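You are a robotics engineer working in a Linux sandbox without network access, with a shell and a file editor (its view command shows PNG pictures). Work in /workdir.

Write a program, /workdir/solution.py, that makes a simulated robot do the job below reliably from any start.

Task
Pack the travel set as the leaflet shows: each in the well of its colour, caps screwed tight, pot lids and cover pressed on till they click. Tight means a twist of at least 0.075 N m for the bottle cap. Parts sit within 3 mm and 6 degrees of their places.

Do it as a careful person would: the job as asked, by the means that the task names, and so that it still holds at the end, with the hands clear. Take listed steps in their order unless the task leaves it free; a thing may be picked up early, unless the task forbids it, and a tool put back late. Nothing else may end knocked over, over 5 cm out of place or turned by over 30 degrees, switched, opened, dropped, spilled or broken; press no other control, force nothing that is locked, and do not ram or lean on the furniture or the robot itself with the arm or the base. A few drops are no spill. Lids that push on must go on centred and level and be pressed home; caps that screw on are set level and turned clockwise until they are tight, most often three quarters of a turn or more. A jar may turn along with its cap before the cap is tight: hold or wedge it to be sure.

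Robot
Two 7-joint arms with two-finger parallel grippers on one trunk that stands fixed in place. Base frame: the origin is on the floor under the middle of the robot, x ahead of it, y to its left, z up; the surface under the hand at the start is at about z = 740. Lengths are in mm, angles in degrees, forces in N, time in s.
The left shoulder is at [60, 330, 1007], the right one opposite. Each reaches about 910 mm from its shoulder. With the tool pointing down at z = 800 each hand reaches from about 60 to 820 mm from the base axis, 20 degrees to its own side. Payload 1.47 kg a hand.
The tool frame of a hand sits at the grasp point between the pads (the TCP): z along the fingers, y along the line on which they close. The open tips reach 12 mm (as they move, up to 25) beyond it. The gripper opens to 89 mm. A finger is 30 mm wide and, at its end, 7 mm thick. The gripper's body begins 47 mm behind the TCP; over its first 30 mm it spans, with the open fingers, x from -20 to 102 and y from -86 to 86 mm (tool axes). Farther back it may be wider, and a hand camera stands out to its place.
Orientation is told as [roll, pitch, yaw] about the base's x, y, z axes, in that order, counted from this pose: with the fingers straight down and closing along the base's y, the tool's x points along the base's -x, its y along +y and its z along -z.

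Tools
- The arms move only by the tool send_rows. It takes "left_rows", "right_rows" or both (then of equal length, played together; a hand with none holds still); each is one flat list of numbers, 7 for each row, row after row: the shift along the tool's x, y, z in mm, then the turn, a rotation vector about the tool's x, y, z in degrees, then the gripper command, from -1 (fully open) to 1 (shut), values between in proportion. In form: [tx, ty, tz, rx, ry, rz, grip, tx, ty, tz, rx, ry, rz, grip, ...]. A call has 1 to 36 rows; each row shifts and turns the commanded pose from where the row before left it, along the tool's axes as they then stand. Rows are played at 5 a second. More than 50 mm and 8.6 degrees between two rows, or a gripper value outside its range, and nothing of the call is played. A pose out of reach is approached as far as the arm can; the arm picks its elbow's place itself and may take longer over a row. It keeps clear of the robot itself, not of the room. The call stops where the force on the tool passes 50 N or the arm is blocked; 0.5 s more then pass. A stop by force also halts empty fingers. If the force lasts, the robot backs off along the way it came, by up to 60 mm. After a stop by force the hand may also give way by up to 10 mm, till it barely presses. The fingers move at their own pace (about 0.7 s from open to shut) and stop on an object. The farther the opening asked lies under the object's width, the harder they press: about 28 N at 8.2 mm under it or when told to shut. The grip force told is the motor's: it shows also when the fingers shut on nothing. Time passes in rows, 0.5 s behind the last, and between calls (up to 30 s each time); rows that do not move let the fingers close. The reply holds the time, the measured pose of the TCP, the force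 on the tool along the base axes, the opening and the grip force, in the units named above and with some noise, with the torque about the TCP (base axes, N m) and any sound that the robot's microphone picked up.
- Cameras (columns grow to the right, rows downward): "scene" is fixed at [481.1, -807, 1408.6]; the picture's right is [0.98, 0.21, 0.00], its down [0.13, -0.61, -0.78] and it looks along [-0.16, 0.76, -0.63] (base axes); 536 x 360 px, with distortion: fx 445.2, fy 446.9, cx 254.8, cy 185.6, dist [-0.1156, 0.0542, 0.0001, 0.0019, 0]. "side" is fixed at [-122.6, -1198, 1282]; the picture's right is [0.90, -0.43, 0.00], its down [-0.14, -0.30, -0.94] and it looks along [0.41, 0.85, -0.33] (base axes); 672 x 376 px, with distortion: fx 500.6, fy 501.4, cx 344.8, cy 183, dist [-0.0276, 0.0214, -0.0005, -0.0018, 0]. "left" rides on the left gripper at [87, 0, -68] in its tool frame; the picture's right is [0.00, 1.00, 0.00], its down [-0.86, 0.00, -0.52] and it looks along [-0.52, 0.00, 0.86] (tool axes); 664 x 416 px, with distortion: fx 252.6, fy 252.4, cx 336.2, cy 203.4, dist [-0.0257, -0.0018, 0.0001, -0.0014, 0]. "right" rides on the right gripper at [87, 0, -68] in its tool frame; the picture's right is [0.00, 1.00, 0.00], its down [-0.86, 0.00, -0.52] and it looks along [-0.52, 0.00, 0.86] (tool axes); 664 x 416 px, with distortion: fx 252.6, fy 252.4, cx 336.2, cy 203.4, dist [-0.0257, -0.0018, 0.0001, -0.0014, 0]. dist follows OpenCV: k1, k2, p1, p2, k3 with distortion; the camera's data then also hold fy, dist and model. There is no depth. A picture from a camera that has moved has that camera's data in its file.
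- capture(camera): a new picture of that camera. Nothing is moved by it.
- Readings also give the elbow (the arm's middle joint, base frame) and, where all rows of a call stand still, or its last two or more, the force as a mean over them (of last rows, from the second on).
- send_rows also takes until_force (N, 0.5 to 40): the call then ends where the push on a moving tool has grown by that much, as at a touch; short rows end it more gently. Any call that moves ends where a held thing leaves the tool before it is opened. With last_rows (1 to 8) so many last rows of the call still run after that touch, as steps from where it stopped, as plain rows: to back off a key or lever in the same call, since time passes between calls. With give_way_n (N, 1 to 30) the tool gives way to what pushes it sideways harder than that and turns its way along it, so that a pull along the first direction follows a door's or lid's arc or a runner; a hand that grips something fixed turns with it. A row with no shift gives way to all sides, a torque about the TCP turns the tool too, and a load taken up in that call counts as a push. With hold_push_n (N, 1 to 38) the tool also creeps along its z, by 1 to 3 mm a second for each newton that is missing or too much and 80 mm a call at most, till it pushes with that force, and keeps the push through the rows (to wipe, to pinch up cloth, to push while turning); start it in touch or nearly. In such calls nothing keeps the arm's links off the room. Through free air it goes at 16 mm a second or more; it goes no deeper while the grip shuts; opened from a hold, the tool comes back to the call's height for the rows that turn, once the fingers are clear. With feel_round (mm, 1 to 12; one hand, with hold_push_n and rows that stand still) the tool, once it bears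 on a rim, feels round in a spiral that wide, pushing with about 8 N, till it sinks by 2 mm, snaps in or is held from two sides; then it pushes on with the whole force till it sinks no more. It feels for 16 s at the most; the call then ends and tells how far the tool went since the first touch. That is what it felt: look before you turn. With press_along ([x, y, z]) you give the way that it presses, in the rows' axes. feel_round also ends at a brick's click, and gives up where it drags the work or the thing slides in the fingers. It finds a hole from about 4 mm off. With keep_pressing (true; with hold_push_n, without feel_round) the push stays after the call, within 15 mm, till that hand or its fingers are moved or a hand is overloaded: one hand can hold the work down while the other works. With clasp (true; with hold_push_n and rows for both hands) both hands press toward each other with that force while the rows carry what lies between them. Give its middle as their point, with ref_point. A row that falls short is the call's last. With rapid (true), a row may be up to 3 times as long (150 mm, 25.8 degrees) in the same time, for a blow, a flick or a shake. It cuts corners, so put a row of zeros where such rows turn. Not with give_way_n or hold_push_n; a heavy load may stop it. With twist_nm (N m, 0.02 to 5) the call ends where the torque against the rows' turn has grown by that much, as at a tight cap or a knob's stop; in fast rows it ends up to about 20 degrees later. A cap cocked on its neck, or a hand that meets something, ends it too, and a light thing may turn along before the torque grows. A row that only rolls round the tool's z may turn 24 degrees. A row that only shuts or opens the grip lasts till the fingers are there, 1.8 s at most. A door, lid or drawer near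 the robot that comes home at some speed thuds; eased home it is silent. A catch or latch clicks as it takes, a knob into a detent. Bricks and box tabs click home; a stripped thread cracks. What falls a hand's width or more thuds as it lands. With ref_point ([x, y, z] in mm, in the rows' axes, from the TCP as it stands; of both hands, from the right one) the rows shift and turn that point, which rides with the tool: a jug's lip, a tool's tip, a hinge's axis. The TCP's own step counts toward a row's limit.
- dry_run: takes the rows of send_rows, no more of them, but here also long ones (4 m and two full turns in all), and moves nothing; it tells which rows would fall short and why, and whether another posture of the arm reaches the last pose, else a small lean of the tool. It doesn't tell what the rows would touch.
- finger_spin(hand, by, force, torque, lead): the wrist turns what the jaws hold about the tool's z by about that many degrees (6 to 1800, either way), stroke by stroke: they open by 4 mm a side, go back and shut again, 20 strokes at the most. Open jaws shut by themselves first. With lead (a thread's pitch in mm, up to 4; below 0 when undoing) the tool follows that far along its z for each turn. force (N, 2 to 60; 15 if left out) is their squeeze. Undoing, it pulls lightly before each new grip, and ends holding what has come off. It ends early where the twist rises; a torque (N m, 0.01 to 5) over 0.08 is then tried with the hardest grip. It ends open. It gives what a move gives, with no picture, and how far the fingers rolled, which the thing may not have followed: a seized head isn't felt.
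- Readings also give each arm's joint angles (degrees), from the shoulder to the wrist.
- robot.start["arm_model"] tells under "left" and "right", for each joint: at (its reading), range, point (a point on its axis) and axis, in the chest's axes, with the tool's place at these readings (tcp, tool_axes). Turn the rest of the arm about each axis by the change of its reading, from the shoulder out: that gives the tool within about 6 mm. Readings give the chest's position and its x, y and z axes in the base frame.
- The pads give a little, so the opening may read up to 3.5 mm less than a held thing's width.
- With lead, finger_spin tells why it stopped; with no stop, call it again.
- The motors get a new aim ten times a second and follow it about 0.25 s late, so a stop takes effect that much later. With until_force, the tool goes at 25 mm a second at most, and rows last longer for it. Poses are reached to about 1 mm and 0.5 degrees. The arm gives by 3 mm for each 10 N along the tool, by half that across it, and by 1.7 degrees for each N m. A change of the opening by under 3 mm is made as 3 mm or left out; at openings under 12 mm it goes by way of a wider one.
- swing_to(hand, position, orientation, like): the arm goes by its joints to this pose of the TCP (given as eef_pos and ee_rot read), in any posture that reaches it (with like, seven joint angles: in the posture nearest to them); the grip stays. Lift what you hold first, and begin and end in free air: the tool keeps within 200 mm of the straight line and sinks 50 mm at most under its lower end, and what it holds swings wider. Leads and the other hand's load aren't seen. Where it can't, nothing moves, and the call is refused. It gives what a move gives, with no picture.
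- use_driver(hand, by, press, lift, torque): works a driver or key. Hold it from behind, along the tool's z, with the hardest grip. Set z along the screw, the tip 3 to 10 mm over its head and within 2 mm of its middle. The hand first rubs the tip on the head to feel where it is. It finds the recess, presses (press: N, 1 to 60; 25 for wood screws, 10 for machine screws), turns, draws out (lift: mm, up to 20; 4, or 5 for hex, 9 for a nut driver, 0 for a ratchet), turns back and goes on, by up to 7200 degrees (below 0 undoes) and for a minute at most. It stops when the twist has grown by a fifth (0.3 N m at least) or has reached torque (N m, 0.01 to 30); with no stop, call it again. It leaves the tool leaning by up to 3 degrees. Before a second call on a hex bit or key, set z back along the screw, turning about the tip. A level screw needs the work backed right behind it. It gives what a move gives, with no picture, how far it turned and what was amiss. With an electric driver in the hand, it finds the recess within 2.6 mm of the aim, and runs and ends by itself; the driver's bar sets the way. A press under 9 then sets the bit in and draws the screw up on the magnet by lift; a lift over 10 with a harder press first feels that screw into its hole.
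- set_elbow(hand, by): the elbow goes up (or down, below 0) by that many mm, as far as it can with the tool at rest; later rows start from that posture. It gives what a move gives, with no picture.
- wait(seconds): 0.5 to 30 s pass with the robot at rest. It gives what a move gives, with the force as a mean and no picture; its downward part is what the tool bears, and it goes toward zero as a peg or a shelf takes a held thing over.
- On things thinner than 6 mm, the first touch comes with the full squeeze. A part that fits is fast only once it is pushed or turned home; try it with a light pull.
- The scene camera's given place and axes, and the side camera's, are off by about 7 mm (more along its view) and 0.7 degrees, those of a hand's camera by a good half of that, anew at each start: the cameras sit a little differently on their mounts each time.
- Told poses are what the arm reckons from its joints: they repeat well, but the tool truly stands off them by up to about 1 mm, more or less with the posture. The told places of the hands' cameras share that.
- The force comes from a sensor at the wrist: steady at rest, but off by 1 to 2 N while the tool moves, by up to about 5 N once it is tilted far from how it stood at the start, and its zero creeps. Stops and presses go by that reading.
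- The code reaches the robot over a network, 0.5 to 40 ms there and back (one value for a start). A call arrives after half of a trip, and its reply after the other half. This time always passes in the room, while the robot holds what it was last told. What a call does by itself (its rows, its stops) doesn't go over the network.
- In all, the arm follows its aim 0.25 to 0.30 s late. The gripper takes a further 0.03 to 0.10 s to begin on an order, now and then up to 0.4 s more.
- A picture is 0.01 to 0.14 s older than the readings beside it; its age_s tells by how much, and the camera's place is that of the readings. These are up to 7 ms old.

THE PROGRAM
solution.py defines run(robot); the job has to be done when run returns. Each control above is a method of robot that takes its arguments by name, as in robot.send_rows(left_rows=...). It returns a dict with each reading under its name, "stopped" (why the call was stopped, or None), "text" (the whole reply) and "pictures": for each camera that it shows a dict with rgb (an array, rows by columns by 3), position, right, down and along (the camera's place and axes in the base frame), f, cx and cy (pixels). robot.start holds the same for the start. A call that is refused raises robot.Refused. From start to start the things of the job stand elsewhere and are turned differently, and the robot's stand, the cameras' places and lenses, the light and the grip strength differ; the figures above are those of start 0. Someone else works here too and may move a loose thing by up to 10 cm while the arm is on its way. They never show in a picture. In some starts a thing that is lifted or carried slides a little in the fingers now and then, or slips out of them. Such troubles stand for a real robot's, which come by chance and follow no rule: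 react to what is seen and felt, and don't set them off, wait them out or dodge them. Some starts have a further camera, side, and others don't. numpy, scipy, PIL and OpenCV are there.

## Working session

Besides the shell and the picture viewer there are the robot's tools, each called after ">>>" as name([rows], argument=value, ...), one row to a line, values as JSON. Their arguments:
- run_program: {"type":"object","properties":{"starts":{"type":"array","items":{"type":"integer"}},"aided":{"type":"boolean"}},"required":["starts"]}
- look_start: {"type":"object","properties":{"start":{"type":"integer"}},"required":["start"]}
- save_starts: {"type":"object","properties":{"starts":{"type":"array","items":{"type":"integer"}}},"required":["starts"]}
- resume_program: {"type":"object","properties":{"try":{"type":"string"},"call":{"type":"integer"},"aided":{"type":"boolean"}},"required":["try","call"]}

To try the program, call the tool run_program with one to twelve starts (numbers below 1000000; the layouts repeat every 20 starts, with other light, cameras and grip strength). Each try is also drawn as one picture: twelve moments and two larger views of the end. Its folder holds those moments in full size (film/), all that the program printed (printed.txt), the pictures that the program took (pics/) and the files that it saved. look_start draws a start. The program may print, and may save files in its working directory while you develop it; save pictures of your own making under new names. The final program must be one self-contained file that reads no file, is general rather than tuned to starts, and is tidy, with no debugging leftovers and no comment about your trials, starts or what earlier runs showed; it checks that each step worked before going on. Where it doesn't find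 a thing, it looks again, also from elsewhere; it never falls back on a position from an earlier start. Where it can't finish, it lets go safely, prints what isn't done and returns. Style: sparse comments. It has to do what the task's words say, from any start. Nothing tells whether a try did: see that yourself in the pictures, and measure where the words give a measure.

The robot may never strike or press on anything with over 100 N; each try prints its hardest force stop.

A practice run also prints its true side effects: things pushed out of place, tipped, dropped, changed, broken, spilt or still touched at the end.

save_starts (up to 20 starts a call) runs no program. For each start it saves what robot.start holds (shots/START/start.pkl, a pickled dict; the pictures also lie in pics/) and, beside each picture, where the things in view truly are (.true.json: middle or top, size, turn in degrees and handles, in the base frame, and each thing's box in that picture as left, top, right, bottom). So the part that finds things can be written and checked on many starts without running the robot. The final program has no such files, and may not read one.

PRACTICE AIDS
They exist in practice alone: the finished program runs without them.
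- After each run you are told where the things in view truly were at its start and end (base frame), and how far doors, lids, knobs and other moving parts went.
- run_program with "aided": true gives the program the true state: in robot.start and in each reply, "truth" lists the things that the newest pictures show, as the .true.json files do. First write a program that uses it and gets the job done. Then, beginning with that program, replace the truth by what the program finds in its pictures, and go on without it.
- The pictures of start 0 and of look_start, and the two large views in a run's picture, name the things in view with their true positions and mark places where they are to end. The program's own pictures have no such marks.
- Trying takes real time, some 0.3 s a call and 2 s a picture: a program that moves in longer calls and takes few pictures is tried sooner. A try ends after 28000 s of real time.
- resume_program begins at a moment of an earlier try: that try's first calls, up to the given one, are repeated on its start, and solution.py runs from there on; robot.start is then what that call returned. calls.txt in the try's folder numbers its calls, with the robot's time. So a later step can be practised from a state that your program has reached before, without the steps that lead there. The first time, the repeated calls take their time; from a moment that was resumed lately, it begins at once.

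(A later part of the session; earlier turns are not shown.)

View /workdir/runs/029_start28/film.png

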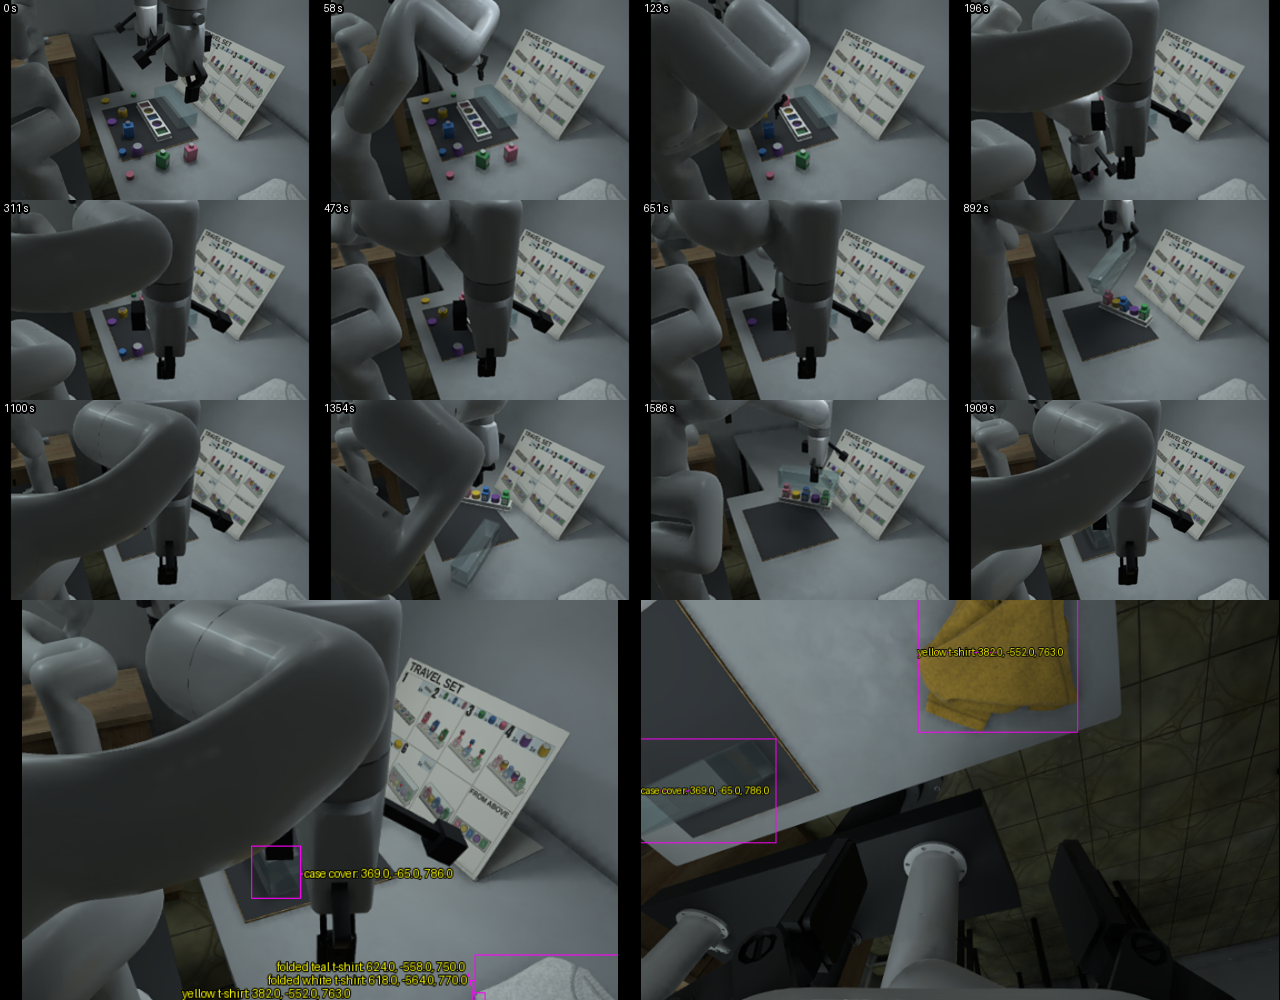

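```bash
cd /workdir && wc -l src/*.py && cat src/d_job.py
```

```text
  105 src/a_geo.py
  678 src/b_vision.py
  214 src/c_arm.py
  699 src/d_job.py
 1696 total


# ---- the job

@dataclass(eq=False)
class Part:
    shape: Shape
    colour: str = None
    well: int = 0
    base: "Part" = None
    T: np.ndarray = None
    stage: int = 0
    arm: Arm = None
    tried: tuple = ()
    askew: bool = False

    def __str__(self):
        return f"{self.colour} {self.shape.name}" if self.colour else self.shape.name


LOOSE, SET, DONE = range(3)

# over the part's underside: where the finger tips hold it; over the case's: where it rests when set down,
# where it ends up, and where it is stopped if it misses
GRIP_HEIGHT = {BOTTLE: 32, POT: 15, CAP: 5, LID: 2.5, COVER: 56}
SET_HEIGHT = {BOTTLE: 6, POT: 6, CAP: 68, LID: 35.2, COVER: 7.6}
HOME_HEIGHT = {BOTTLE: 6, POT: 6, CAP: 62.3, LID: 34, COVER: 6.5}
MISS_HEIGHT = {BOTTLE: 24, POT: 24, CAP: 74, LID: 41, COVER: 24}
SLIDE = {BOTTLE: 3, POT: 2.5, CAP: 1.5, LID: 1.5, COVER: 3}
WIGGLE = {BOTTLE: [1] * 2 + [-1] * 4 + [1] * 2, POT: [6] * 3 + [-6] * 6 + [6] * 3, CAP: [6] * 4,
          LID: [6] * 3 + [-6] * 6 + [6] * 3, COVER: [0.3] * 2 + [-0.3] * 4 + [0.3] * 2}
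NUDGES = [(0, 0), (0, 0), (1.5, 1.5), (-1.5, -1.5), (1.5, -1.5), (-1.5, 1.5)]
TIGHT = 0.11
FALLEN = 33
ATTEMPTS = 7


def alike(A, B, degrees):
    return (norm(turn_of(inv(A) @ B)) < degrees and between(A[:3, 2], B[:3, 2]) < degrees / 2
            and norm((A - B)[:3, 3]) < 60)


class Job:
    def __init__(self, robot):
        self.arms = [Arm(robot, "left"), Arm(robot, "right")]
        self.first_views = [arm.view(robot.start) for arm in self.arms if arm.side in robot.start["pictures"]]
        self.troubles = (Trouble, robot.Refused)
        self.case = self.board = None
        self.cover = Part(COVER)
        self.parts = []

    # what is where

    def seat(self, part, heights):
        return self.case @ pose((part.well * WELL_PITCH, 0, heights[part.shape]))

    def where(self, part):
        if part.stage == LOOSE:
            return part.T
        return self.seat(part, SET_HEIGHT if part.stage == SET else HOME_HEIGHT)

    def things(self, but=(), cover=False):
        parts = [p for p in self.parts + [self.cover] * cover if p not in but and p.T is not None]
        held = {arm.part: arm.at @ arm.in_hand for arm in self.arms if arm.part}
        return [(p.shape, held[p] if p in held else self.where(p)) for p in parts]

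    def obstacles(self, part):
        things = self.things([part], cover=True) + [(CASE, self.case)]
        rise = np.arange(0, 270, 8.0)
        leaflet = [[self.board[0, 3] + 165 + z * 0.72, self.board[1, 3] + y, TABLE + z]
                   for z in rise for y in range(-330, 331, 10)]
        return np.vstack([apply(T, shape.skin) for shape, T in things] + [leaflet])

    def ground(self, points):
        def over(shape, T):
            return np.all(abs(apply(inv(T), points)[..., :2]) < shape.pieces[0].max(0)[:2] + 2, -1)

        return np.where(over(CASE, self.case), FLOOR + CASE.height, np.where(over(BOARD, self.board), FLOOR, TABLE))

    def other(self, arm):
        return self.arms[arm is self.arms[0]]

    def overview(self, yaws=(100, 180, 270), shift=0):
        views = []
        for arm in sorted(self.arms, key=lambda a: a.sign * a.at[1, 3]):
            arm.opening = arm.opening if arm.part else WIDEST
            arm.travel(tool((400 + shift, 190 * arm.sign - 40, 1040), yaws[0] * arm.sign), 12)
        for arm in self.arms:
            for yaw in yaws:
                views += arm.look_from(tool((400 + shift, 190 * arm.sign - 40, 1040), yaw * arm.sign))
        return views

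    def close_views(self, arm, middle, slants=((270, 20), (180, 10), (90, 20), (90, -20)), distance=230):
        self.other(arm).park()
        views = []
        for yaw, pitch in slants:
            turn = pose(turn=(0, 0, yaw * arm.sign)) @ pose(turn=(0, pitch, 0)) @ FLIP
            views += arm.look_from(shifted(turn, middle - apply(turn, (87 - 0.33 * distance, 0, 0.94 * distance - 68))))
        return views

    def set_up(self):
        for shift in (0, 80, -60):
            views = self.first_views + self.overview(shift=shift)
            found = find_case(views)
            if found.score > 0.15:
                break
        else:
            raise Trouble("the case wasn't found")
        self.first_views = []
        for arm in self.arms:
            close = self.close_views(arm, apply(found.T, (0, 0, 24)))
            own = [v for v in views if v.camera is arm.camera] + close
            fitted = calibrate(arm.camera, own, found.T)
            if not fitted.good:
                fitted = calibrate(arm.camera, close, find_case(close).T)
            if not fitted.good:
                raise Trouble("the case couldn't be measured")
            balance(arm.camera, own, fitted.T)
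            views += close
        self.case = fitted.T
        self.board = find_board(views).T
        colours = well_colours(views, self.case)
        if len(set(colours)) < 5:
            raise Trouble("the wells' colours couldn't be told")
        for shape, top, wells in ((BOTTLE, CAP, (-2, 0, 2)), (POT, LID, (-1, 1))):
            bases = [Part(shape, colours[i + 2], i) for i in wells]
            self.parts += bases + [Part(top, p.colour, p.well, p) for p in bases]
        self.find_loose(views)

    def find_loose(self, views):
        loose = [part for part in self.parts if part.stage == LOOSE]
        for part in loose:
            if part.T is not None:
                found = fit(part.shape, part.colour, views, part.T, LEVEL, (4, 3, 2), self.things([part]))
                part.T = found.T if found.score > 0.75 else None
        for part in loose:
            if part.T is None:
                self.search(part, views)
        if self.cover.stage == LOOSE:
            self.search(self.cover, views)

    def search(self, part, views):
        """Looks for a part on the table, then on the case."""
        if part is self.cover:
            return self.search_cover(views)
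        shape, others = part.shape, self.things([part])
        found = find_part(views, shape, part.colour, others + [(CASE, self.case)], self.board)
        if found.score < 0.8 and self.is_due(part):
            fits = [fit(shape, part.colour, views, self.seat(part, heights), sigmas, (5, 4, 3, 2), others,
                        sunk=22 if heights is SET_HEIGHT and shape.foil else 0)
                    for heights, sigmas in ((SET_HEIGHT, SEATED), (SET_HEIGHT, FREE), (MISS_HEIGHT, FREE))]
            if fits[0].good and stands(shape, part.colour, views, fits[0].T) and not part.askew:
                part.stage = DONE if shape.foil else SET
                if self.sits(part, views):
                    return
                part.stage = LOOSE
            top = FLOOR + CASE.height
            fits += [fallen(shape, part.colour, views, spot, top, others)
                     for spot in part_spots(views, part.colour, shape, others, top)]
            found = max(found, *fits[1:], key=score_of)
        apart = all(norm(s.middle(T) - shape.middle(found.T)) > 12 for s, T in others)
        part.T = found.T if found.good and apart else None

    def search_cover(self, views):
        cover, found = self.cover, find_cover(views)
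        seat = self.seat(cover, SET_HEIGHT)
        if self.is_due(cover):
            fits = [fit(COVER, None, views, shifted(seat, (0, 0, z)), FREE, (8, 5, 3, 2)) for z in (0, 18, 50)]
            found = max(found, *fits, key=score_of)
        off_seat = norm(COVER.middle(found.T) - COVER.middle(seat))
        if found.score < 0.4:
            cover.T = None
        elif off_seat > 30:
            cover.T = closed_end_up(views, found.T)
        else:
            cover.T = found.T
            if off_seat < 10 and leaning(found.T) < 4 and not cover.askew:
                cover.stage = SET

    def is_due(self, part):
        return part is next((p for p in self.parts + [self.cover] if p.stage != DONE), None)

    def survey(self, attempt=0):
        views = self.overview(((100, 180, 270), (290, 210, 130, 50))[attempt % 2], (0, 70, -70)[attempt % 3])
        self.measure_case(views)
        self.find_loose(views)

    def packed(self):
        """What stands in each filled well, as one shape, with its colour and its pose in the case."""
        stacks = {}
        for part in self.parts:
            if part.stage != LOOSE:
                base = inv(self.case) @ self.where(part.base or part)
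                height = self.where(part)[2, 3] - (self.case @ base)[2, 3]
                shape = stacked(part.base.shape, part.shape, height) if part.base else part.shape
                stacks[part.well] = (shape, part.colour, base)
        return list(stacks.values())

    def measure_case(self, views, search=True):
        others = self.things([p for p in self.parts if p.stage != LOOSE])
        fits = [fit(CASE, None, views, self.case, [5, 5, 0.03, 0.01, 0.01, 3], reaches, others, riders=self.packed())
                for reaches in ((2.5, 2, 1.5), (8, 5, 3, 1.5))]
        found = max(fits, key=score_of)
        if not found.good and search:
            found = find_case(views)
            flipped = found.T @ pose(turn=(0, 0, 180))
            known, self.case = self.case, min((found.T, flipped), key=lambda T: between(T[:3, 0], self.case[:3, 0]))
            if self.measure_case(views, False):
                return True
            self.case = known
            return False
        if found.good:
            self.case = raised(found.T, FLOOR)
        return found.good

    def see_case(self, arm, hand_of):
        """Takes the hand over the case, following the case if that was moved. Gives the view from there."""
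        self.other(arm).park()
        for _ in range(4):
            arm.travel(hand_of())
            view = arm.look()
            if self.measure_case([view], False):
                return view
            high = shifted(arm.at, (0, 0, 120))
            views = arm.look_from(high) + arm.look_from(tool(high[:3, 3], arm.neutral(high)))
            if not self.measure_case(views):
                self.measure_case(self.overview())
                self.other(arm).park()
        raise Trouble("the case was lost from view")

    # taking

    @staticmethod
    def top_grips(part):
        """Poses of the hand on an upright part, each with the width that it grips and a cost."""
        shape, T = part.shape, part.T
        for turn in range(0, 360, {BOTTLE: 90, COVER: 180}.get(shape, 15)):
            width = 30 if shape is BOTTLE and turn % 180 else shape.width
            grip = (-32 if shape is COVER else 0, 0, GRIP_HEIGHT[shape] + tip_length(width))
            yield standing(T[:3, 3], yaw_of(T) + turn, T[:3, 2]) @ pose(grip) @ FLIP, width, 0

    def slanted_grips(self, part):
        """The same for a fallen part: a hand that leans one way can set it down leaning the other way."""
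        shape, T = part.shape, part.T
        level = T[:3, 1] if shape is BOTTLE else unit(np.cross(T[:3, 2], UP) + T[:3, 1] / 1000)
        for turn in range(0, 360, 90 if shape is BOTTLE else 30):
            side = apply(pose(turn=T[:3, 2] * turn), level)
            width = 30 if shape is BOTTLE and turn % 180 else shape.width
            if abs(side[2]) < 0.3:
                for pitch in (PITCHES[0], -15, 0, 25, 40, PITCHES[1]):
                    frame = frame_of(shape.middle(T), side, unit(side * side[2] - UP)) @ pose(turn=(0, pitch, 0))
                    tip, hold = self.best_tip(part, frame, width)
                    hand = frame @ pose(tip - (0, 0, tip_length(width)))
                    if hold > 4 and apply(hand, BODY)[:, 2].min() > FLOOR + 2:
                        yield hand, width, 20 + 40 * resting_pitch(inv(hand) @ T)[1] + abs(pitch) / 10 - hold / 2

    def best_tip(self, part, frame, width):
        """Where the pads cover most of a part's side without meeting the ground, now or when it is set down."""
        held = inv(frame) @ part.T
        body = part.shape.pieces[0]
        line = apply(held, box((0,), (0,), np.arange(0.5, body[:, 2].max())))
        down = pose(turn=(0, resting_pitch(held)[0], 0))[2, :3]
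        tips = box(np.arange(-8, 9, 2), (0,), np.arange(-12, 11))
        corners = tips[:, None] + box((-15, 15), (-width / 2 - 12, width / 2 + 12), (0,))
        world = apply(frame, corners)
        clear = (world[..., 2] - self.ground(world)).min(1) > 1.5
        clear &= (corners @ down).max(1) < (apply(held, body) @ down).max() + 1.5
        under = line - tips[:, None]
        covered = np.sum((abs(under[..., 0]) < 14) & (under[..., 2] < -0.5) & (under[..., 2] > -32), 1)
        hold = (np.minimum(covered, 14) + covered / 20 - abs(tips[:, 0]) / 10) * clear
        return tips[np.argmax(hold)], hold.max()

    def grasps(self, part):
        """Ways to take a part, the best first: the arm, its pose, the part's width and the opening."""
        obstacles, options, tilt = self.obstacles(part), [], leaning(part.T)
        grips = list(self.top_grips(part)) if tilt < FALLEN else []
        if tilt > 5 and part is not self.cover:
            grips += self.slanted_grips(part)
        for hand, width, extra in grips:
            extra += 4 * sum(alike(T, hand, 40) for T in part.tried)
            for margin in (7, 4):
                half = width / 2
                tips = apply(hand, box((-15, 0, 15), (-half - margin - 7, -half, half, half + margin + 7),
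                                       (tip_length(width),)))
                lift = max(np.max(self.ground(tips) + 1.5 - tips[:, 2]), 0)
                lifted = hand @ pose((0, 0, -lift))
                gap = hand_gap(lifted, width + 2 * margin, obstacles)
                for arm in self.arms:
                    wrist, far = abs(arm.wrist_at(hand)), norm(apply(hand, (0, 0, -200))[:2] - arm.shoulder)
                    cost = (extra + 2 * lift - min(gap, 8) - margin / 2 + wrist / 60 + max(wrist - 130, 0) / 3
                            + far / 100 + max(260 - far, 0) / 3)
                    if gap > 0.5 and wrist < 165 and lift < 0.6 * part.shape.height:
                        options.append((cost, arm, lifted, width, width + 2 * margin))
        return [option[1:] for option in sorted(options, key=lambda option: option[0])]

    def choose(self, options):
        """The first option whose arm can reach its pose."""
        refused = {arm: [] for arm in self.arms}
        for option in options:
            arm, hand = option[:2]
            if len(refused[arm]) < 20 and not any(alike(T, hand, 25) for T in refused[arm]):
                self.other(arm).park()
                if arm.reaches(arm.route(self.above(hand)) + [hand]):
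                    return option
                refused[arm].append(hand)
        raise Trouble("no hand can get there")

    @staticmethod
    def above(hand):
        return hand @ pose((0, 0, -45))

    def recheck(self, part, view, refine=False):
        """Makes sure in a close view that a loose part is still in its place."""
< truncated lines 320-384 >
...seat @ pose(turn=(0, 0, turn)) @ inv(arm.in_hand) for turn in (0, 180)]
        return min(hands, key=lambda T: abs(arm.wrist_at(T)))

    def base_offset(self, part, view):
        """How far the bottle or pot stands from the middle of its well."""
        if not part.base:
            return np.zeros(3)
        home = self.where(part.base)
        found = fit(part.base.shape, part.colour, [view], home, [3, 3, 0.03, 0.03, 0.03, 2], (3, 2, 1.5),
                    self.things([part.base]), sunk=22)
        return (found.T - home)[:3, 3] * [1, 1, 0] * found.good

    def put_in(self, part):
        arm, shape = part.arm, part.shape
        depth = (80 if shape is COVER else MISS_HEIGHT[shape]) - SET_HEIGHT[shape]
        for nudge in NUDGES:
            view = self.see_case(arm, lambda: self.hand_for(arm, self.seat(part, SET_HEIGHT)))
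            self.check_hold(arm, view)
            seat = shifted(self.seat(part, SET_HEIGHT) @ pose((*nudge, 0)), self.base_offset(part, view))
            hand = self.hand_for(arm, seat)
            tips = apply(hand, np.vstack(hand_pieces(arm.width)))[:, 2].min()
            short = max(self.case[2, 3] + 25.2 - tips, -2)
            arm.sounds.clear()
            if arm.feel(hand, depth + 3, -short, 1.2) > depth + 4 or shape is COVER and arm.at[2, 3] > hand[2, 3] + 25:
                raise Trouble(f"something is in the way of the {part}")
            if self.work_in(arm, hand[2, 3] + (2.2 if part.base else 9)) or part.base and self.has_caught(arm):
                arm.release()
                part.stage = DONE if shape in (BOTTLE, POT) else SET
                arm.rise()
                return
        raise Trouble(f"the {part} doesn't go in")

    @staticmethod
    def work_in(arm, low_enough):
        """Pushes and twists lightly, so that the chamfers lead a part that has met the rim."""
        for turns in ([0] * 6, WIGGLE[arm.part.shape]):
            if arm.at[2, 3] > low_enough:
                arm.send([arm.row(turn=(0, 0, turn)) for turn in turns], hold_push_n=4 if arm.part.shape is COVER else 6)
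        went_in = arm.at[2, 3] <= low_enough
        arm.relax()
        return went_in

    def has_caught(self, arm):
        """Whether a cap or lid that seems too high is on all the same: then its base comes up with it."""
        down = arm.aim
        arm.move(shifted(down, (0, 0, 10)), step=5)
        if self.sits(arm.part.base, [arm.look()]):
            return False
        arm.feel(down, 3, 1, 1.2)
        return True

    def sits(self, part, views):
        """Whether the views show the part where its stage says that it is."""
        seat = self.where(part.base or part)
        if part.base:
            below = part.base.shape
            return coloured(views, part.colour, apply(seat, disc(0.8 * below.foil, below.height))) > 0.8
        found = fit(part.shape, part.colour, views, seat, SEATED, (4, 3, 2), self.things([part]), sunk=22)
        return found.score > 0.5 and found.count > 12 and norm((found.T - seat)[:3, 3]) < 3

    def confirm(self, part):
        """Looks whether the part is in its place. The clear cover is left to touch and ear."""
        def shown(views, search):
            return self.measure_case(views, search) and (part is self.cover or self.sits(part, views))

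        if shown([part.arm.look()], False):
            return
        views = self.close_views(part.arm, part.shape.middle(self.where(part)), distance=180)
        if not shown(views, True) and part is not self.cover:
            part.stage = LOOSE
            raise Trouble(f"the {part} isn't in its place")

    # closing

    def screw(self, cap):
        arm, turned = cap.arm, 0.0
        view = self.see_case(arm, lambda: self.hand_at(arm, self.seat(cap, SET_HEIGHT), GRIP_HEIGHT[CAP] + 1, 25, 110))
        seat = shifted(self.seat(cap, SET_HEIGHT), self.base_offset(cap, view))
        for stroke in range(8):
            hand = self.hand_at(arm, seat, GRIP_HEIGHT[CAP] + 1 - min(turned / 120, 5.7), 25, 110)
            arm.opening = 35
            if stroke:
                arm.move(hand)
            elif arm.feel(hand, 15) > 2.5:
                raise Trouble(f"the fingers met something at the {cap}")
            zero = arm.moment[2]
            arm.grip(0)
            if abs(arm.width - 24) > 3.5:
                cap.stage = LOOSE
                raise Trouble(f"the fingers missed the {cap}")
            tight = self.twist(arm, (zero + arm.moment[2]) / 2)
            turned += 110 - arm.wrist_at(arm.at)
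            arm.relax()
            arm.grip(35)
            if tight:
                arm.rise()
                cap.stage = DONE
                return
        raise Trouble(f"the {cap} doesn't get tight")

    @staticmethod
    def twist(arm, zero):
        """One stroke of the wrist, pushing down so that the case stays; true once the cap is tight."""
        arm.send([arm.row()] * 2, hold_push_n=8)
        slack = 3
        while (room := arm.wrist_at(arm.at) + 110) > (10 if slack > 2 else -30) and -arm.sign * arm.wrist < 160:
            if slack > 2:
                if not arm.send([arm.row(turn=(0, 0, 10))] * int(room / 10), hold_push_n=8, twist_nm=0.04):
                    break
                slack = 0
            turn = 1.5 if arm.moment[2] - zero > 0.06 else 4
            arm.send([arm.row(turn=(0, 0, turn))] + [arm.row()] * 3, hold_push_n=12)
            twists = [arm.moment[2] - zero]
            while len(twists) < 3 and np.mean(twists) > TIGHT:
                arm.send([arm.row()] * 2, hold_push_n=12)
                twists.append(arm.moment[2] - zero)
            if np.mean(twists) > TIGHT:
                return True
            slack = slack + 1 if twists[0] < 0.035 else 0
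        return False

    @staticmethod
    def hand_at(arm, T, height, opening, wrist):
        place = apply(T, (0, 0, height + tip_length(opening)))
        return tool(place, arm.neutral(pose(place)) + wrist)

    def press(self, part):
        arm, shape = part.arm, part.shape
        arm.opening = 12 if shape is LID else 30
        top = self.seat(part, HOME_HEIGHT) @ pose((0, 0, shape.height + tip_length(arm.opening)))
        hand = min((top @ pose(turn=(0, 0, turn)) @ FLIP for turn in (0, 180)), key=lambda T: abs(arm.wrist_at(T)))
        self.other(arm).park()
        arm.travel(shifted(hand, (0, 0, 30)))
        high = arm.feel(hand, MISS_HEIGHT[shape] - HOME_HEIGHT[shape] + 3, 3, 1.5)
        zero = arm.force[2]
        for _ in range(30 if -2.5 < high < (11 if shape is COVER else 3.7) else 0):
            if arm.clicked() and arm.at[2, 3] - hand[2, 3] < 2 or arm.force[2] - zero > 34:
                break
            back = inv(arm.at) @ raised(hand, arm.at[2, 3])
            arm.send([arm.row(back[:3, 3] * 0.7 + [0, 0, 2], turn_of(back) * 0.5), arm.row(), arm.row()])
        part.askew = not arm.clicked()
        part.stage = LOOSE if part.askew else DONE
        arm.relax()
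        arm.rise()
        if part.askew:
            raise Trouble(f"the {part} didn't click")

    # standing things up

    def study(self, part):
        middle = part.shape.middle(part.T)
        arm = min(self.arms, key=lambda a: norm(middle[:2] - a.shoulder))
        arm.opening = WIDEST
        slants = ((270, 0), (180, -8), (180, 48), (90, 0), (20, -10))
        views = self.close_views(arm, middle, slants, 300 if part is self.cover else 220)
        self.measure_case(views, False)
        self.search(part, views)

    def free_spots(self, arm):
        """Poses in which the hand can set its load down on the board, well away from the other things."""
        part, obstacles = arm.part, self.obstacles(arm.part)
        nearest = cKDTree(obstacles[:, :2])
        pitch, quarters = resting_pitch(arm.in_hand)
        spots = apply(self.board, box(np.arange(-130, 131, 10), np.arange(-130, 131, 10), (6,)))
        lane = box(np.arange(-120, 121, 20), (-15, 15), (0,))
        options = []
        for turn in range(0, 360, 90):
            level = tool((0, 0, 0), yaw_of(self.board) + turn)
            hand = level @ pose(turn=(0, pitch, 0))
            held = hand @ arm.in_hand
            hand = shifted(hand, (*-part.shape.middle(held)[:2], -part.shape.lowest(held)))
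            skin = apply(hand @ arm.in_hand, part.shape.skin)[:, :2]
            feet = spots[:, None, :2] + skin[::len(skin) // 150 + 1]
            room = nearest.query(feet)[0].min(1)
            edge = (BOARD.pieces[0].max(0)[:2] - abs((feet - self.board[:2, 3]) @ self.board[:2, :2])).min((1, 2))
            cost = -np.minimum(room, 45) - 3 * np.minimum(edge, 10) + norm(spots[:, :2] - (370, self.board[1, 3]), axis=1) / 20
            if quarters:
                cost -= np.minimum(nearest.query(spots[:, None, :2] + apply(level, lane)[:, :2])[0].min(1), 45) / 2
            for i in np.flatnonzero((room > 10) & (edge > 0)):
                T = shifted(hand, spots[i])
                options.append((cost[i] + abs(arm.wrist_at(T)) / 30 + max(abs(arm.wrist_at(T)) - 130, 0), T))
        for _, T in sorted(options, key=lambda option: option[0])[:600]:
            if hand_gap(T, arm.width + 10, obstacles) > 4:
                yield arm, T

    def set_aside(self, arm):
        """Sets what the hand holds down on a free spot, as near to upright as the hand can turn it."""
        part, hand = arm.part, self.choose(self.free_spots(arm))[1]
        arm.travel(hand)
        arm.feel(hand, 30, 10, 1.5, -UP)
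        arm.relax()
        arm.release()
        arm.rise()
        if leaning(hand @ FLIP) < 30 and leaning(part.T) < FALLEN and part is not self.cover:
            part.T = standing((*part.T[:2, 3], FLOOR), yaw_of(part.T))
            found = fit(part.shape, part.colour, [arm.look()], part.T, LEVEL, (12, 8, 5, 3, 2), self.things([part]))
            if found.good:
                part.T = found.T
                return
        self.study(part)

    def hand_over_cover(self):
        """Turns the cover by a quarter: one hand lifts it by its sides, the other takes it by what is to be up."""
        cover, T = self.cover, self.cover.T
        on_side = leaning(T) < 135
        (width, depth), taken = ((81, 26), (58, 37)) if on_side else ((58, 37), (81, 26))
        obstacles, options = self.obstacles(cover), []
        for arm in self.arms:
            for toward in [T[:3, 2]] if on_side else [T[:3, 1], -T[:3, 1]]:
                heading = np.degrees(np.arctan2(toward[1], toward[0])) - 90 * arm.sign
                hand = tool(COVER.middle(T) + (0, 0, depth), heading) @ pose((60, 0, 0))
                if hand_gap(hand, min(width + 14, WIDEST), obstacles) > 0:
                    options.append((arm, hand))
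        giver, hand = self.choose(sorted(options, key=lambda o: abs(o[0].wrist_at(o[1]))))
        giver.opening = WIDEST
        giver.travel(self.above(hand))
        self.recheck(cover, giver.look())
        giver.opening = min(width + 14, WIDEST)
        if giver.feel(hand, 24) > 4:
            raise Trouble("the fingers met something at the cover")
        giver.take(cover, width)
        giver.move(shifted(giver.aim, (0, 0, 30)), step=10)
        taker, meeting = self.other(giver), np.array([400.0, -20.0, 930.0])
        slant = pose(turn=(-45 * giver.sign, 0, 0))
        offer = shifted(slant @ tool((0, 0, 0), 180), meeting) @ pose((60, 0, -depth))
        fetch = shifted(inv(slant) @ tool((0, 0, 0), 180), meeting) @ pose((0, 0, -taken[1]))
        giver.move(raised(giver.aim, 940), tool(meeting + (60, 0, 10), 180), offer)
        try:
            taker.opening = min(taken[0] + 20, WIDEST)
            taker.move(tool((400, 260 * taker.sign, 1040), 180), fetch @ pose((0, 0, -90)))
            giver.send([giver.row()])
            cover.T = giver.at @ giver.in_hand
            if taker.feel(fetch, 30) > 6:
                raise Trouble("the fingers met something at the cover")
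            taker.take(cover, taken[0])
        finally:
            done = giver if taker.part else taker
            done.release(20)
            done.move(done.aim @ pose((0, 0, -75)), step=15)
            done.move(tool((400, 280 * done.sign, 1020), 180))
            self.other(done).move(tool(meeting + (0, 0, 30), 180))
        if on_side:
            self.level_in_hand(taker)
        self.set_aside(taker)

    def fetch(self, part):
        """Takes a loose part up; one that doesn't come to sit square in the fingers is first stood on the board."""
        if part.T is not None and (part is self.cover or leaning(part.T) >= FALLEN):
            self.study(part)
        for _ in range(5):
            if part.stage != LOOSE:
                return
            if part.T is None:
                raise Trouble(f"the {part} wasn't found")
            tilt = leaning(part.T)
            if part is self.cover and tilt >= FALLEN:
                self.hand_over_cover()
                continue
            flat = tilt < 2 and abs(part.T[2, 3] - self.ground(part.T[:3, 3])) < 3
            self.pick(part)
            if tilt < FALLEN and leaning(FLIP @ part.arm.in_hand) < 3 and (flat or part.shape.foil):
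                return
            self.set_aside(part.arm)
        raise Trouble(f"the {part} couldn't be stood up")

    # the whole

    def pack(self, part):
        if part.stage == LOOSE:
            self.fetch(part)
        if part.stage == LOOSE:
            self.put_in(part)
            self.confirm(part)
        if part.stage == SET:
            (self.screw if part.shape is CAP else self.press)(part)
            if part is not self.cover:
                self.confirm(part)

    def let_go(self):
        for arm in self.arms:
            arm.relax()
            if not arm.part:
                arm.grip(max(arm.opening, arm.width + 10))
            arm.rise()
        for arm in self.arms:
            if arm.part:
                self.set_aside(arm)

    def complete(self, part):
        for attempt in range(ATTEMPTS):
            try:
                if attempt:
                    self.let_go()
                    part.T = None
                    self.survey(attempt - 1)
                return self.pack(part)
            except self.troubles as trouble:
                print(trouble)
        raise Trouble(f"gave up on the {part}")

    def work(self):
        self.set_up()
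        for part in self.parts + [self.cover]:
            self.complete(part)

    def withdraw(self):
        for step in [self.let_go] * 2 + [arm.park for arm in self.arms]:
            try:
                step()
            except self.troubles as trouble:
                print(trouble)


def run(robot):
    job = Job(robot)
    try:
        job.work()
    except job.troubles as trouble:
        print(trouble)
    job.withdraw()
    left = [str(part) for part in job.parts + [job.cover] if part.stage != DONE]
    print("Not done: " + (", ".join(left) if job.parts else "nothing is packed") if left else "The set is packed.")
```

```bash
cd /workdir && cat lg.sh && ./lg.sh 029_start28 "TRUE held|HOLD|take|TROUBLE" 200 | tail -30
```

```text
#!/bin/bash
# lg.sh run [pattern]
grep -E "${2:-TROUBLE|END|dry|stop}" runs/$1/log.txt | sed 's/  */ /g; s/\[ /[/g; s/ \]/]/g' | cut -c1-${3:-150}
[1206 1646s] TRUE held cover off [1.9 0.4 2.6] tilt 3 est 0
[1209 1652s] TRUE held cover off [2. -0.1 2.2] tilt 2 est 0
[1212 1654s] TRUE held cover off [2.1 -0. 2.2] tilt 2 est 0
[1215 1657s] TRUE held cover off [1.5 0.4 1.9] tilt 3 est 0
[1229 1672s] TRUE held cover off [1.3 -0.1 2.4] tilt 3 est 0
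[1232 1675s] TRUE held cover off [2.3 0.4 1.8] tilt 3 est 0
[1235 1679s] TRUE held cover off [2.2 -0.1 2.] tilt 3 est 0
[1238 1685s] TRUE held cover off [1.7 0.3 2.2] tilt 2 est 0
[1241 1687s] TRUE held cover off [2.6 0.1 1.8] tilt 2 est 0
[1244 1690s] TRUE held cover off [1.4 -0.2 2.2] tilt 3 est 0
[1258 1706s] TRUE held cover off [1.4 -0.4 2.4] tilt 3 est 0
[1261 1709s] TRUE held cover off [2.4 -0.3 1.7] tilt 2 est 0
[1264 1712s] TRUE held cover off [1.6 0. 2.1] tilt 3 est 0
[1265 1716s] TROUBLE the case was lost from view
[1344 1836s] take cover left w58.1 yaw 90 pitch 0 j7 11.2 [-31.7 0. 35.3]
[1345 1836s] TRUE held cover off [-0.2 0.3 -1.4] tilt 0 est 0
[1348 1840s] TRUE held cover off [-0. -0.5 -2.1] tilt 0 est 0
[1351 1842s] TRUE held cover off [-0.2 -0.1 -1.4] tilt 0 est 0
[1354 1844s] TRUE held cover off [0.1 0.4 -2.2] tilt 0 est 0
[1356 1846s] TRUE held cover off [0.3 0.1 -2.] tilt 0 est 0
[1359 1848s] TRUE held cover off [-0.1 0.5 -1.5] tilt 0 est 0
[1362 1849s] TRUE held cover off [-0.4 0.3 -2.1] tilt 0 est 0
[1364 1851s] TRUE held cover off [-0.1 0.3 -2.4] tilt 0 est 0
[1367 1853s] TRUE held cover off [0.5 -0.2 -1.6] tilt 0 est 0
[1370 1854s] TRUE held cover off [0.4 0.2 -2.2] tilt 0 est 0
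[1372 1856s] TRUE held cover off [0.1 -0.1 -1.4] tilt 0 est 0
[1375 1858s] TRUE held cover off [-0.1 -0.3 -2.3] tilt 0 est 0
[1378 1859s] TRUE held cover off [-0.1 -0.2 -1.7] tilt 0 est 0
[1378 1859s] TROUBLE the case was lost from view
[1378 1859s] TROUBLE gave up on the cover
```

```bash
cd /workdir && sed -n 318,388p src/d_job.py; cat src/c_arm.py
```

```text
            part.T = found.T

    def pick(self, part):
        arm, hand, width, opening = self.choose(self.grasps(part))
        upright = leaning(part.T) < FALLEN
        arm.opening = WIDEST
        arm.travel(self.above(hand))
        self.recheck(part, arm.look(), upright and part.shape is not COVER)
        options = [o for o in self.grasps(part) if o[0] is arm and alike(o[1], hand, 14)]
        if not options:
            raise Trouble(f"there is no room round the {part}")
        _, hand, width, arm.opening = options[0]
        part.tried += (hand,)
        if arm.feel(hand, part.shape.height - GRIP_HEIGHT[part.shape] + 4 if upright else 25) > 2.5:
            raise Trouble(f"the fingers met something at the {part}")
        arm.take(part, width)
        part.askew = False
        self.level_in_hand(arm)
        if upright:
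            self.learn_hold(arm)
        arm.move(shifted(arm.aim, (0, 0, 20)), step=10)

    @staticmethod
    def level_in_hand(arm):
        """The flat pads turn what they hold so that it lies along them."""
        shape, T = arm.part.shape, arm.in_hand
        frame = frame_of(shape.middle(T), (0, 1, 0), unit(T[:3, 2] * [1, 0, 1]))
        quarters = 0 if shape in (POT, CAP, LID) else round(yaw_of(inv(frame) @ T) / 90)
        arm.in_hand = frame @ pose((0, 0, -shape.height / 2), (0, 0, 90 * quarters))

    # setting down

    def learn_hold(self, arm):
        """Measures where the part is between the fingers while it still rests, and notes how it appears there."""
        part, view = arm.part, arm.look()
        found = fit(part.shape, part.colour, [view], arm.at @ arm.in_hand, [3, 0.1, 0.03, 0.03, 0.03, 0.03],
                    (4, 2, 1), axes=arm.at)
        if found.good and part.shape is not COVER:
            arm.in_hand = inv(arm.at) @ found.T
        arm.seen_in_hand = self.in_fingers(arm, view)

    @staticmethod
    def in_fingers(arm, view):
        """Fits the held part across the line of sight; along that line one view tells too little."""
        part, T = arm.part, arm.at @ arm.in_hand
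        ray = unit(part.shape.middle(T) - view.eye)
        axes = frame_of((0, 0, 0), arm.at[:3, 1], ray)
        tilt = 3 if part.shape is BOTTLE else 0.03
        found = fit(part.shape, part.colour, [view], T, [5, 0.1, 0.03, 0.03, tilt, 0.03], (6, 3, 2, 1), axes=axes)
        found.T = inv(arm.at) @ found.T
        return found

    def check_hold(self, arm, view):
        before, now = arm.seen_in_hand, self.in_fingers(arm, view)
        corners = np.vstack(arm.part.shape.pieces)
        slid = norm(apply(now.T, corners) - apply(before.T, corners), axis=1).max()
        if slid > SLIDE[arm.part.shape] or now.score < 0.35 * before.score:
            raise Trouble(f"the {arm.part} slid in the fingers")

    def hand_for(self, arm, seat):
        hands = [seat @ pose(turn=(0, 0, turn)) @ inv(arm.in_hand) for turn in (0, 180)]
        return min(hands, key=lambda T: abs(arm.wrist_at(T)))

    def base_offset(self, part, view):
        """How far the bottle or pot stands from the middle of its well."""
        if not part.base:
            return np.zeros(3)
        home = self.where(part.base)
        found = fit(part.base.shape, part.colour, [view], home, [3, 3, 0.03, 0.03, 0.03, 2], (3, 2, 1.5),
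                    self.things([part.base]), sunk=22)
        return (found.T - home)[:3, 3] * [1, 1, 0] * found.good


# ---- arms

CLEAR = FLOOR + 100
BODY = np.vstack([box((-37, 105), (-55, 55), (-47,)), box((-62,), (-20, 20), (-72,))])
PITCHES = (-35, 55)  # how far a hand near the table may lean, with its camera down and up


class Trouble(Exception):
    """A step didn't work; it may be tried again after a new look."""


class Arm:
    def __init__(self, robot, side):
        self.robot, self.side = robot, side
        self.sign = 1 if side == "left" else -1
        self.shoulder = np.array([60.0, 330.0 * self.sign])
        self.camera = Camera()
        self.opening = WIDEST
        self.part = None
        self.in_hand = self.seen_in_hand = self.held_width = None
        self.sounds = []
        self.read(robot.start)
        self.aim = self.at

    def read(self, reply):
        self.at = pose(reply[self.side + "_eef_pos"])
        self.at[:3, :3] = Rotation.from_euler("xyz", reply[self.side + "_ee_rot"], degrees=True).as_matrix()
        self.at = self.at @ FLIP
        self.width = reply[self.side + "_grip_width"]
        self.force = np.array(reply[self.side + "_contact_force"])
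        self.moment = np.array(reply[self.side + "_moment"])
        self.wrist = reply[self.side + "_joint angles"][6]
        self.sounds += [line for line in reply.get("text", "").splitlines() if line.startswith("heard")]

    def clicked(self):
        return any("snap" in sound or "click" in sound for sound in self.sounds)

    def neutral(self, T):
        """The yaw at which the wrist is in the middle of its range."""
        d = T[:2, 3] - self.shoulder
        return np.degrees(np.arctan2(d[1], d[0])) + 180 * self.sign

    def wrist_at(self, T):
        return wrap(yaw_of(T @ FLIP) - self.neutral(T))

    def path(self, targets, step=45.0, turn=8.0):
        """Poses along straight lines; the hand turns the way round that its wrist allows."""
        poses, A = [], self.aim
        now = self.neutral(A) + self.sign * self.wrist
        yaw = now + wrap(yaw_of(A @ FLIP) - now)
        for B in targets:
            by = self.neutral(B) + self.wrist_at(B) - yaw
            if abs(wrap(by)) < 20:
                by = wrap(by)
            for n in itertools.count(int(max(norm(B[:3, 3] - A[:3, 3]) / step, abs(by) / turn)) + 1):
                mixes = [(A + (B - A) * s, yaw + by * s) for s in np.arange(1, n + 1) / n]
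                leg = [tool(mix[:3, 3], angle, -unit(mix[:3, 2])) for mix, angle in mixes]
                if all(norm(turn_of(inv(P) @ Q)) < turn for P, Q in zip([A] + leg, leg)):
                    break
            poses += leg
            A, yaw = B, yaw + by
        return poses

    def row(self, shift=(0, 0, 0), turn=(0, 0, 0)):
        return [*shift, *turn, float(np.clip(1 - 2 * self.opening / WIDEST, -1, 1))]

    def rows(self, poses):
        steps = [inv(A) @ B for A, B in zip([self.aim] + poses, poses)]
        return [self.row(D[:3, 3], turn_of(D)) for D in steps]

    def send(self, rows, **options):
        """Plays rows, and tells why they were stopped, if they were."""
        for i in range(0, len(rows), 36):
            reply = self.robot.send_rows(**{self.side + "_rows": np.ravel(rows[i:i + 36]).tolist()}, **options)
            self.read(reply)
            for row in rows[i:i + 36]:
                self.aim = self.aim @ pose(row[:3], row[3:6])
            if reply["stopped"]:
                self.aim = self.at
            if self.part and (self.width < self.held_width - 5 or "left the tool" in (reply["stopped"] or "")):
                part, self.part = self.part, None
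                part.T = None
                raise Trouble(f"the {part} slipped out of the fingers")
            if reply["stopped"]:
                return reply["stopped"]
        return None

    def reaches(self, targets):
        rows = self.rows(self.path(targets, 150, 30))
        reply = self.robot.dry_run(**{self.side + "_rows": np.ravel(rows[:36]).tolist()})
        return "fall short" not in reply["text"]

    def error(self, T):
        return norm(T[:3, 3] - self.at[:3, 3]), norm(turn_of(inv(self.at) @ T))

    def move(self, *targets, step=45.0, within=2.0):
        """Goes through free air."""
        for _ in range(3):
            stopped = self.send(self.rows(self.path(targets, step)) + [self.row()])
            targets = targets[-1:]
            shift, turn = self.error(targets[0])
            if shift > 2 or turn > 1:
                self.aim = self.at
            if shift < within and turn < 0.6 * within:
                return
            if stopped and norm(self.force) > 5:
                raise Trouble(f"the {self.side} arm was stopped on its way")
        if shift > within + 2 or turn > within + 1:
            raise Trouble(f"the {self.side} arm can't reach its place")

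    def feel(self, T, free, beyond=0.0, step=2.5, way=None):
        """Comes down on T along the fingers, slowly over the last free mm, and goes on till it touches.

        The joints have some play, so the aim is corrected on the way. Tells how much of the way was left.
        """
        way, bias = T[:3, 2] if way is None else way, np.zeros(3)
        for height in (free + 10, free + 6, free + 3, free):
            rows = self.rows(self.path([shifted(T, bias - way * height)], 25))
            self.send(rows + [self.row()], **({"until_force": 7} if len(rows) > 1 else {}))
            off = (self.at - T)[:3, 3]
            aside = off - way * (off @ way)
            if norm(aside) > 4 or off @ way < -height - 4:
                raise Trouble(f"the {self.side} arm was stopped on its way")
            if norm(aside) > 0.3:
                bias -= 0.6 * aside
        self.send(self.rows(self.path([shifted(T, bias + way * beyond)], step)), until_force=3.5)
        return (T - self.at)[:3, 3] @ way

    def grip(self, opening):
        self.opening = min(opening, WIDEST)
        self.send([self.row()])

    def take(self, part, width):
        self.grip(0)
        if abs(self.width - width + 1) > 4:
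            raise Trouble(f"the fingers missed the {part}")
        self.part, self.held_width, part.arm = part, self.width, self
        self.in_hand = inv(self.at) @ part.T
        self.in_hand[1, 3] -= part.shape.middle(self.in_hand)[1]

    def release(self, margin=5):
        if self.part:
            self.part.T = self.at @ self.in_hand
        self.part = None
        self.grip(self.width + 2 * margin)

    def relax(self):
        """Takes the push off the tool."""
        for _ in range(5):
            if self.force[2] < 1.5:
                break
            self.send([self.row((0, 0, -0.4 * self.force[2] - 0.3)), self.row(), self.row()])
        self.aim = self.at

    def over(self, T):
        """The pose over T at which the hand and its load are above everything on the table."""
        lowest = apply(T, np.vstack([*hand_pieces(self.width), BODY]))[:, 2].min()
        if self.part:
            lowest = min(lowest, self.part.shape.lowest(T @ self.in_hand))
        return shifted(T, (0, 0, max(CLEAR - lowest, 0)))

    def route(self, T):
        return [self.over(self.aim), self.over(T)]

    def travel(self, T, within=2.0):
        self.move(*self.route(T), within=within)

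    def rise(self):
        self.move(self.over(self.aim), step=25, within=5)

    def park(self):
        rest = tool((310, 480 * self.sign, 1020), 200 * self.sign)
        if self.error(rest)[0] > 20:
            self.travel(rest, 10)

    def view(self, reply):
        return View(reply["pictures"][self.side], self.camera, self.at, self.width)

    def look(self):
        reply = self.robot.capture(camera=self.side)
        return self.view(reply)

    def look_from(self, T):
        """A view from there, in a list; the list is empty where the arm can't go there."""
        if not self.reaches(self.route(T)):
            return []
        self.travel(T, 12)
        return [self.look()]


def hand_gap(hand, opening, points):
    """How far the hand stays from the points."""
    half, tip = opening / 2, tip_length(opening)
    p = apply(inv(hand), points[norm(points - hand[:3, 3], axis=1) < 220])
    blocks = [(-15, 15, half + 7, tip), (-15, 15, half + 13, tip - 8), (-20, 20, half + 25, tip - 36),
              (-20, 20, half + 43, tip - 52), (-37, 105, 55, -47), (-62, 0, 20, -72)]
    gap = 50.0
    for back, front, side, end in blocks:
        out = np.c_[np.maximum(back - p[:, 0], p[:, 0] - front), abs(p[:, 1]) - side, p[:, 2] - end]
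        gap = min(gap, np.min(norm(np.maximum(out, 0), axis=1) + np.minimum(out.max(1), 0), initial=gap))
    return gap


def resting_pitch(in_hand):
    """How the hand must lean to set down what it holds, and how many quarter turns from upright that then is."""
    up = in_hand[:3, 2]
    if abs(up[1]) > 0.7:
        return 0.0, 1
    for quarters in (0, 1, -1, 2):
        pitch = wrap(np.degrees(np.arctan2(up[0], -up[2])) + 90 * quarters)
        if PITCHES[0] - 8 < pitch < PITCHES[1] + 8:
            return np.clip(pitch, *PITCHES), abs(quarters)
```

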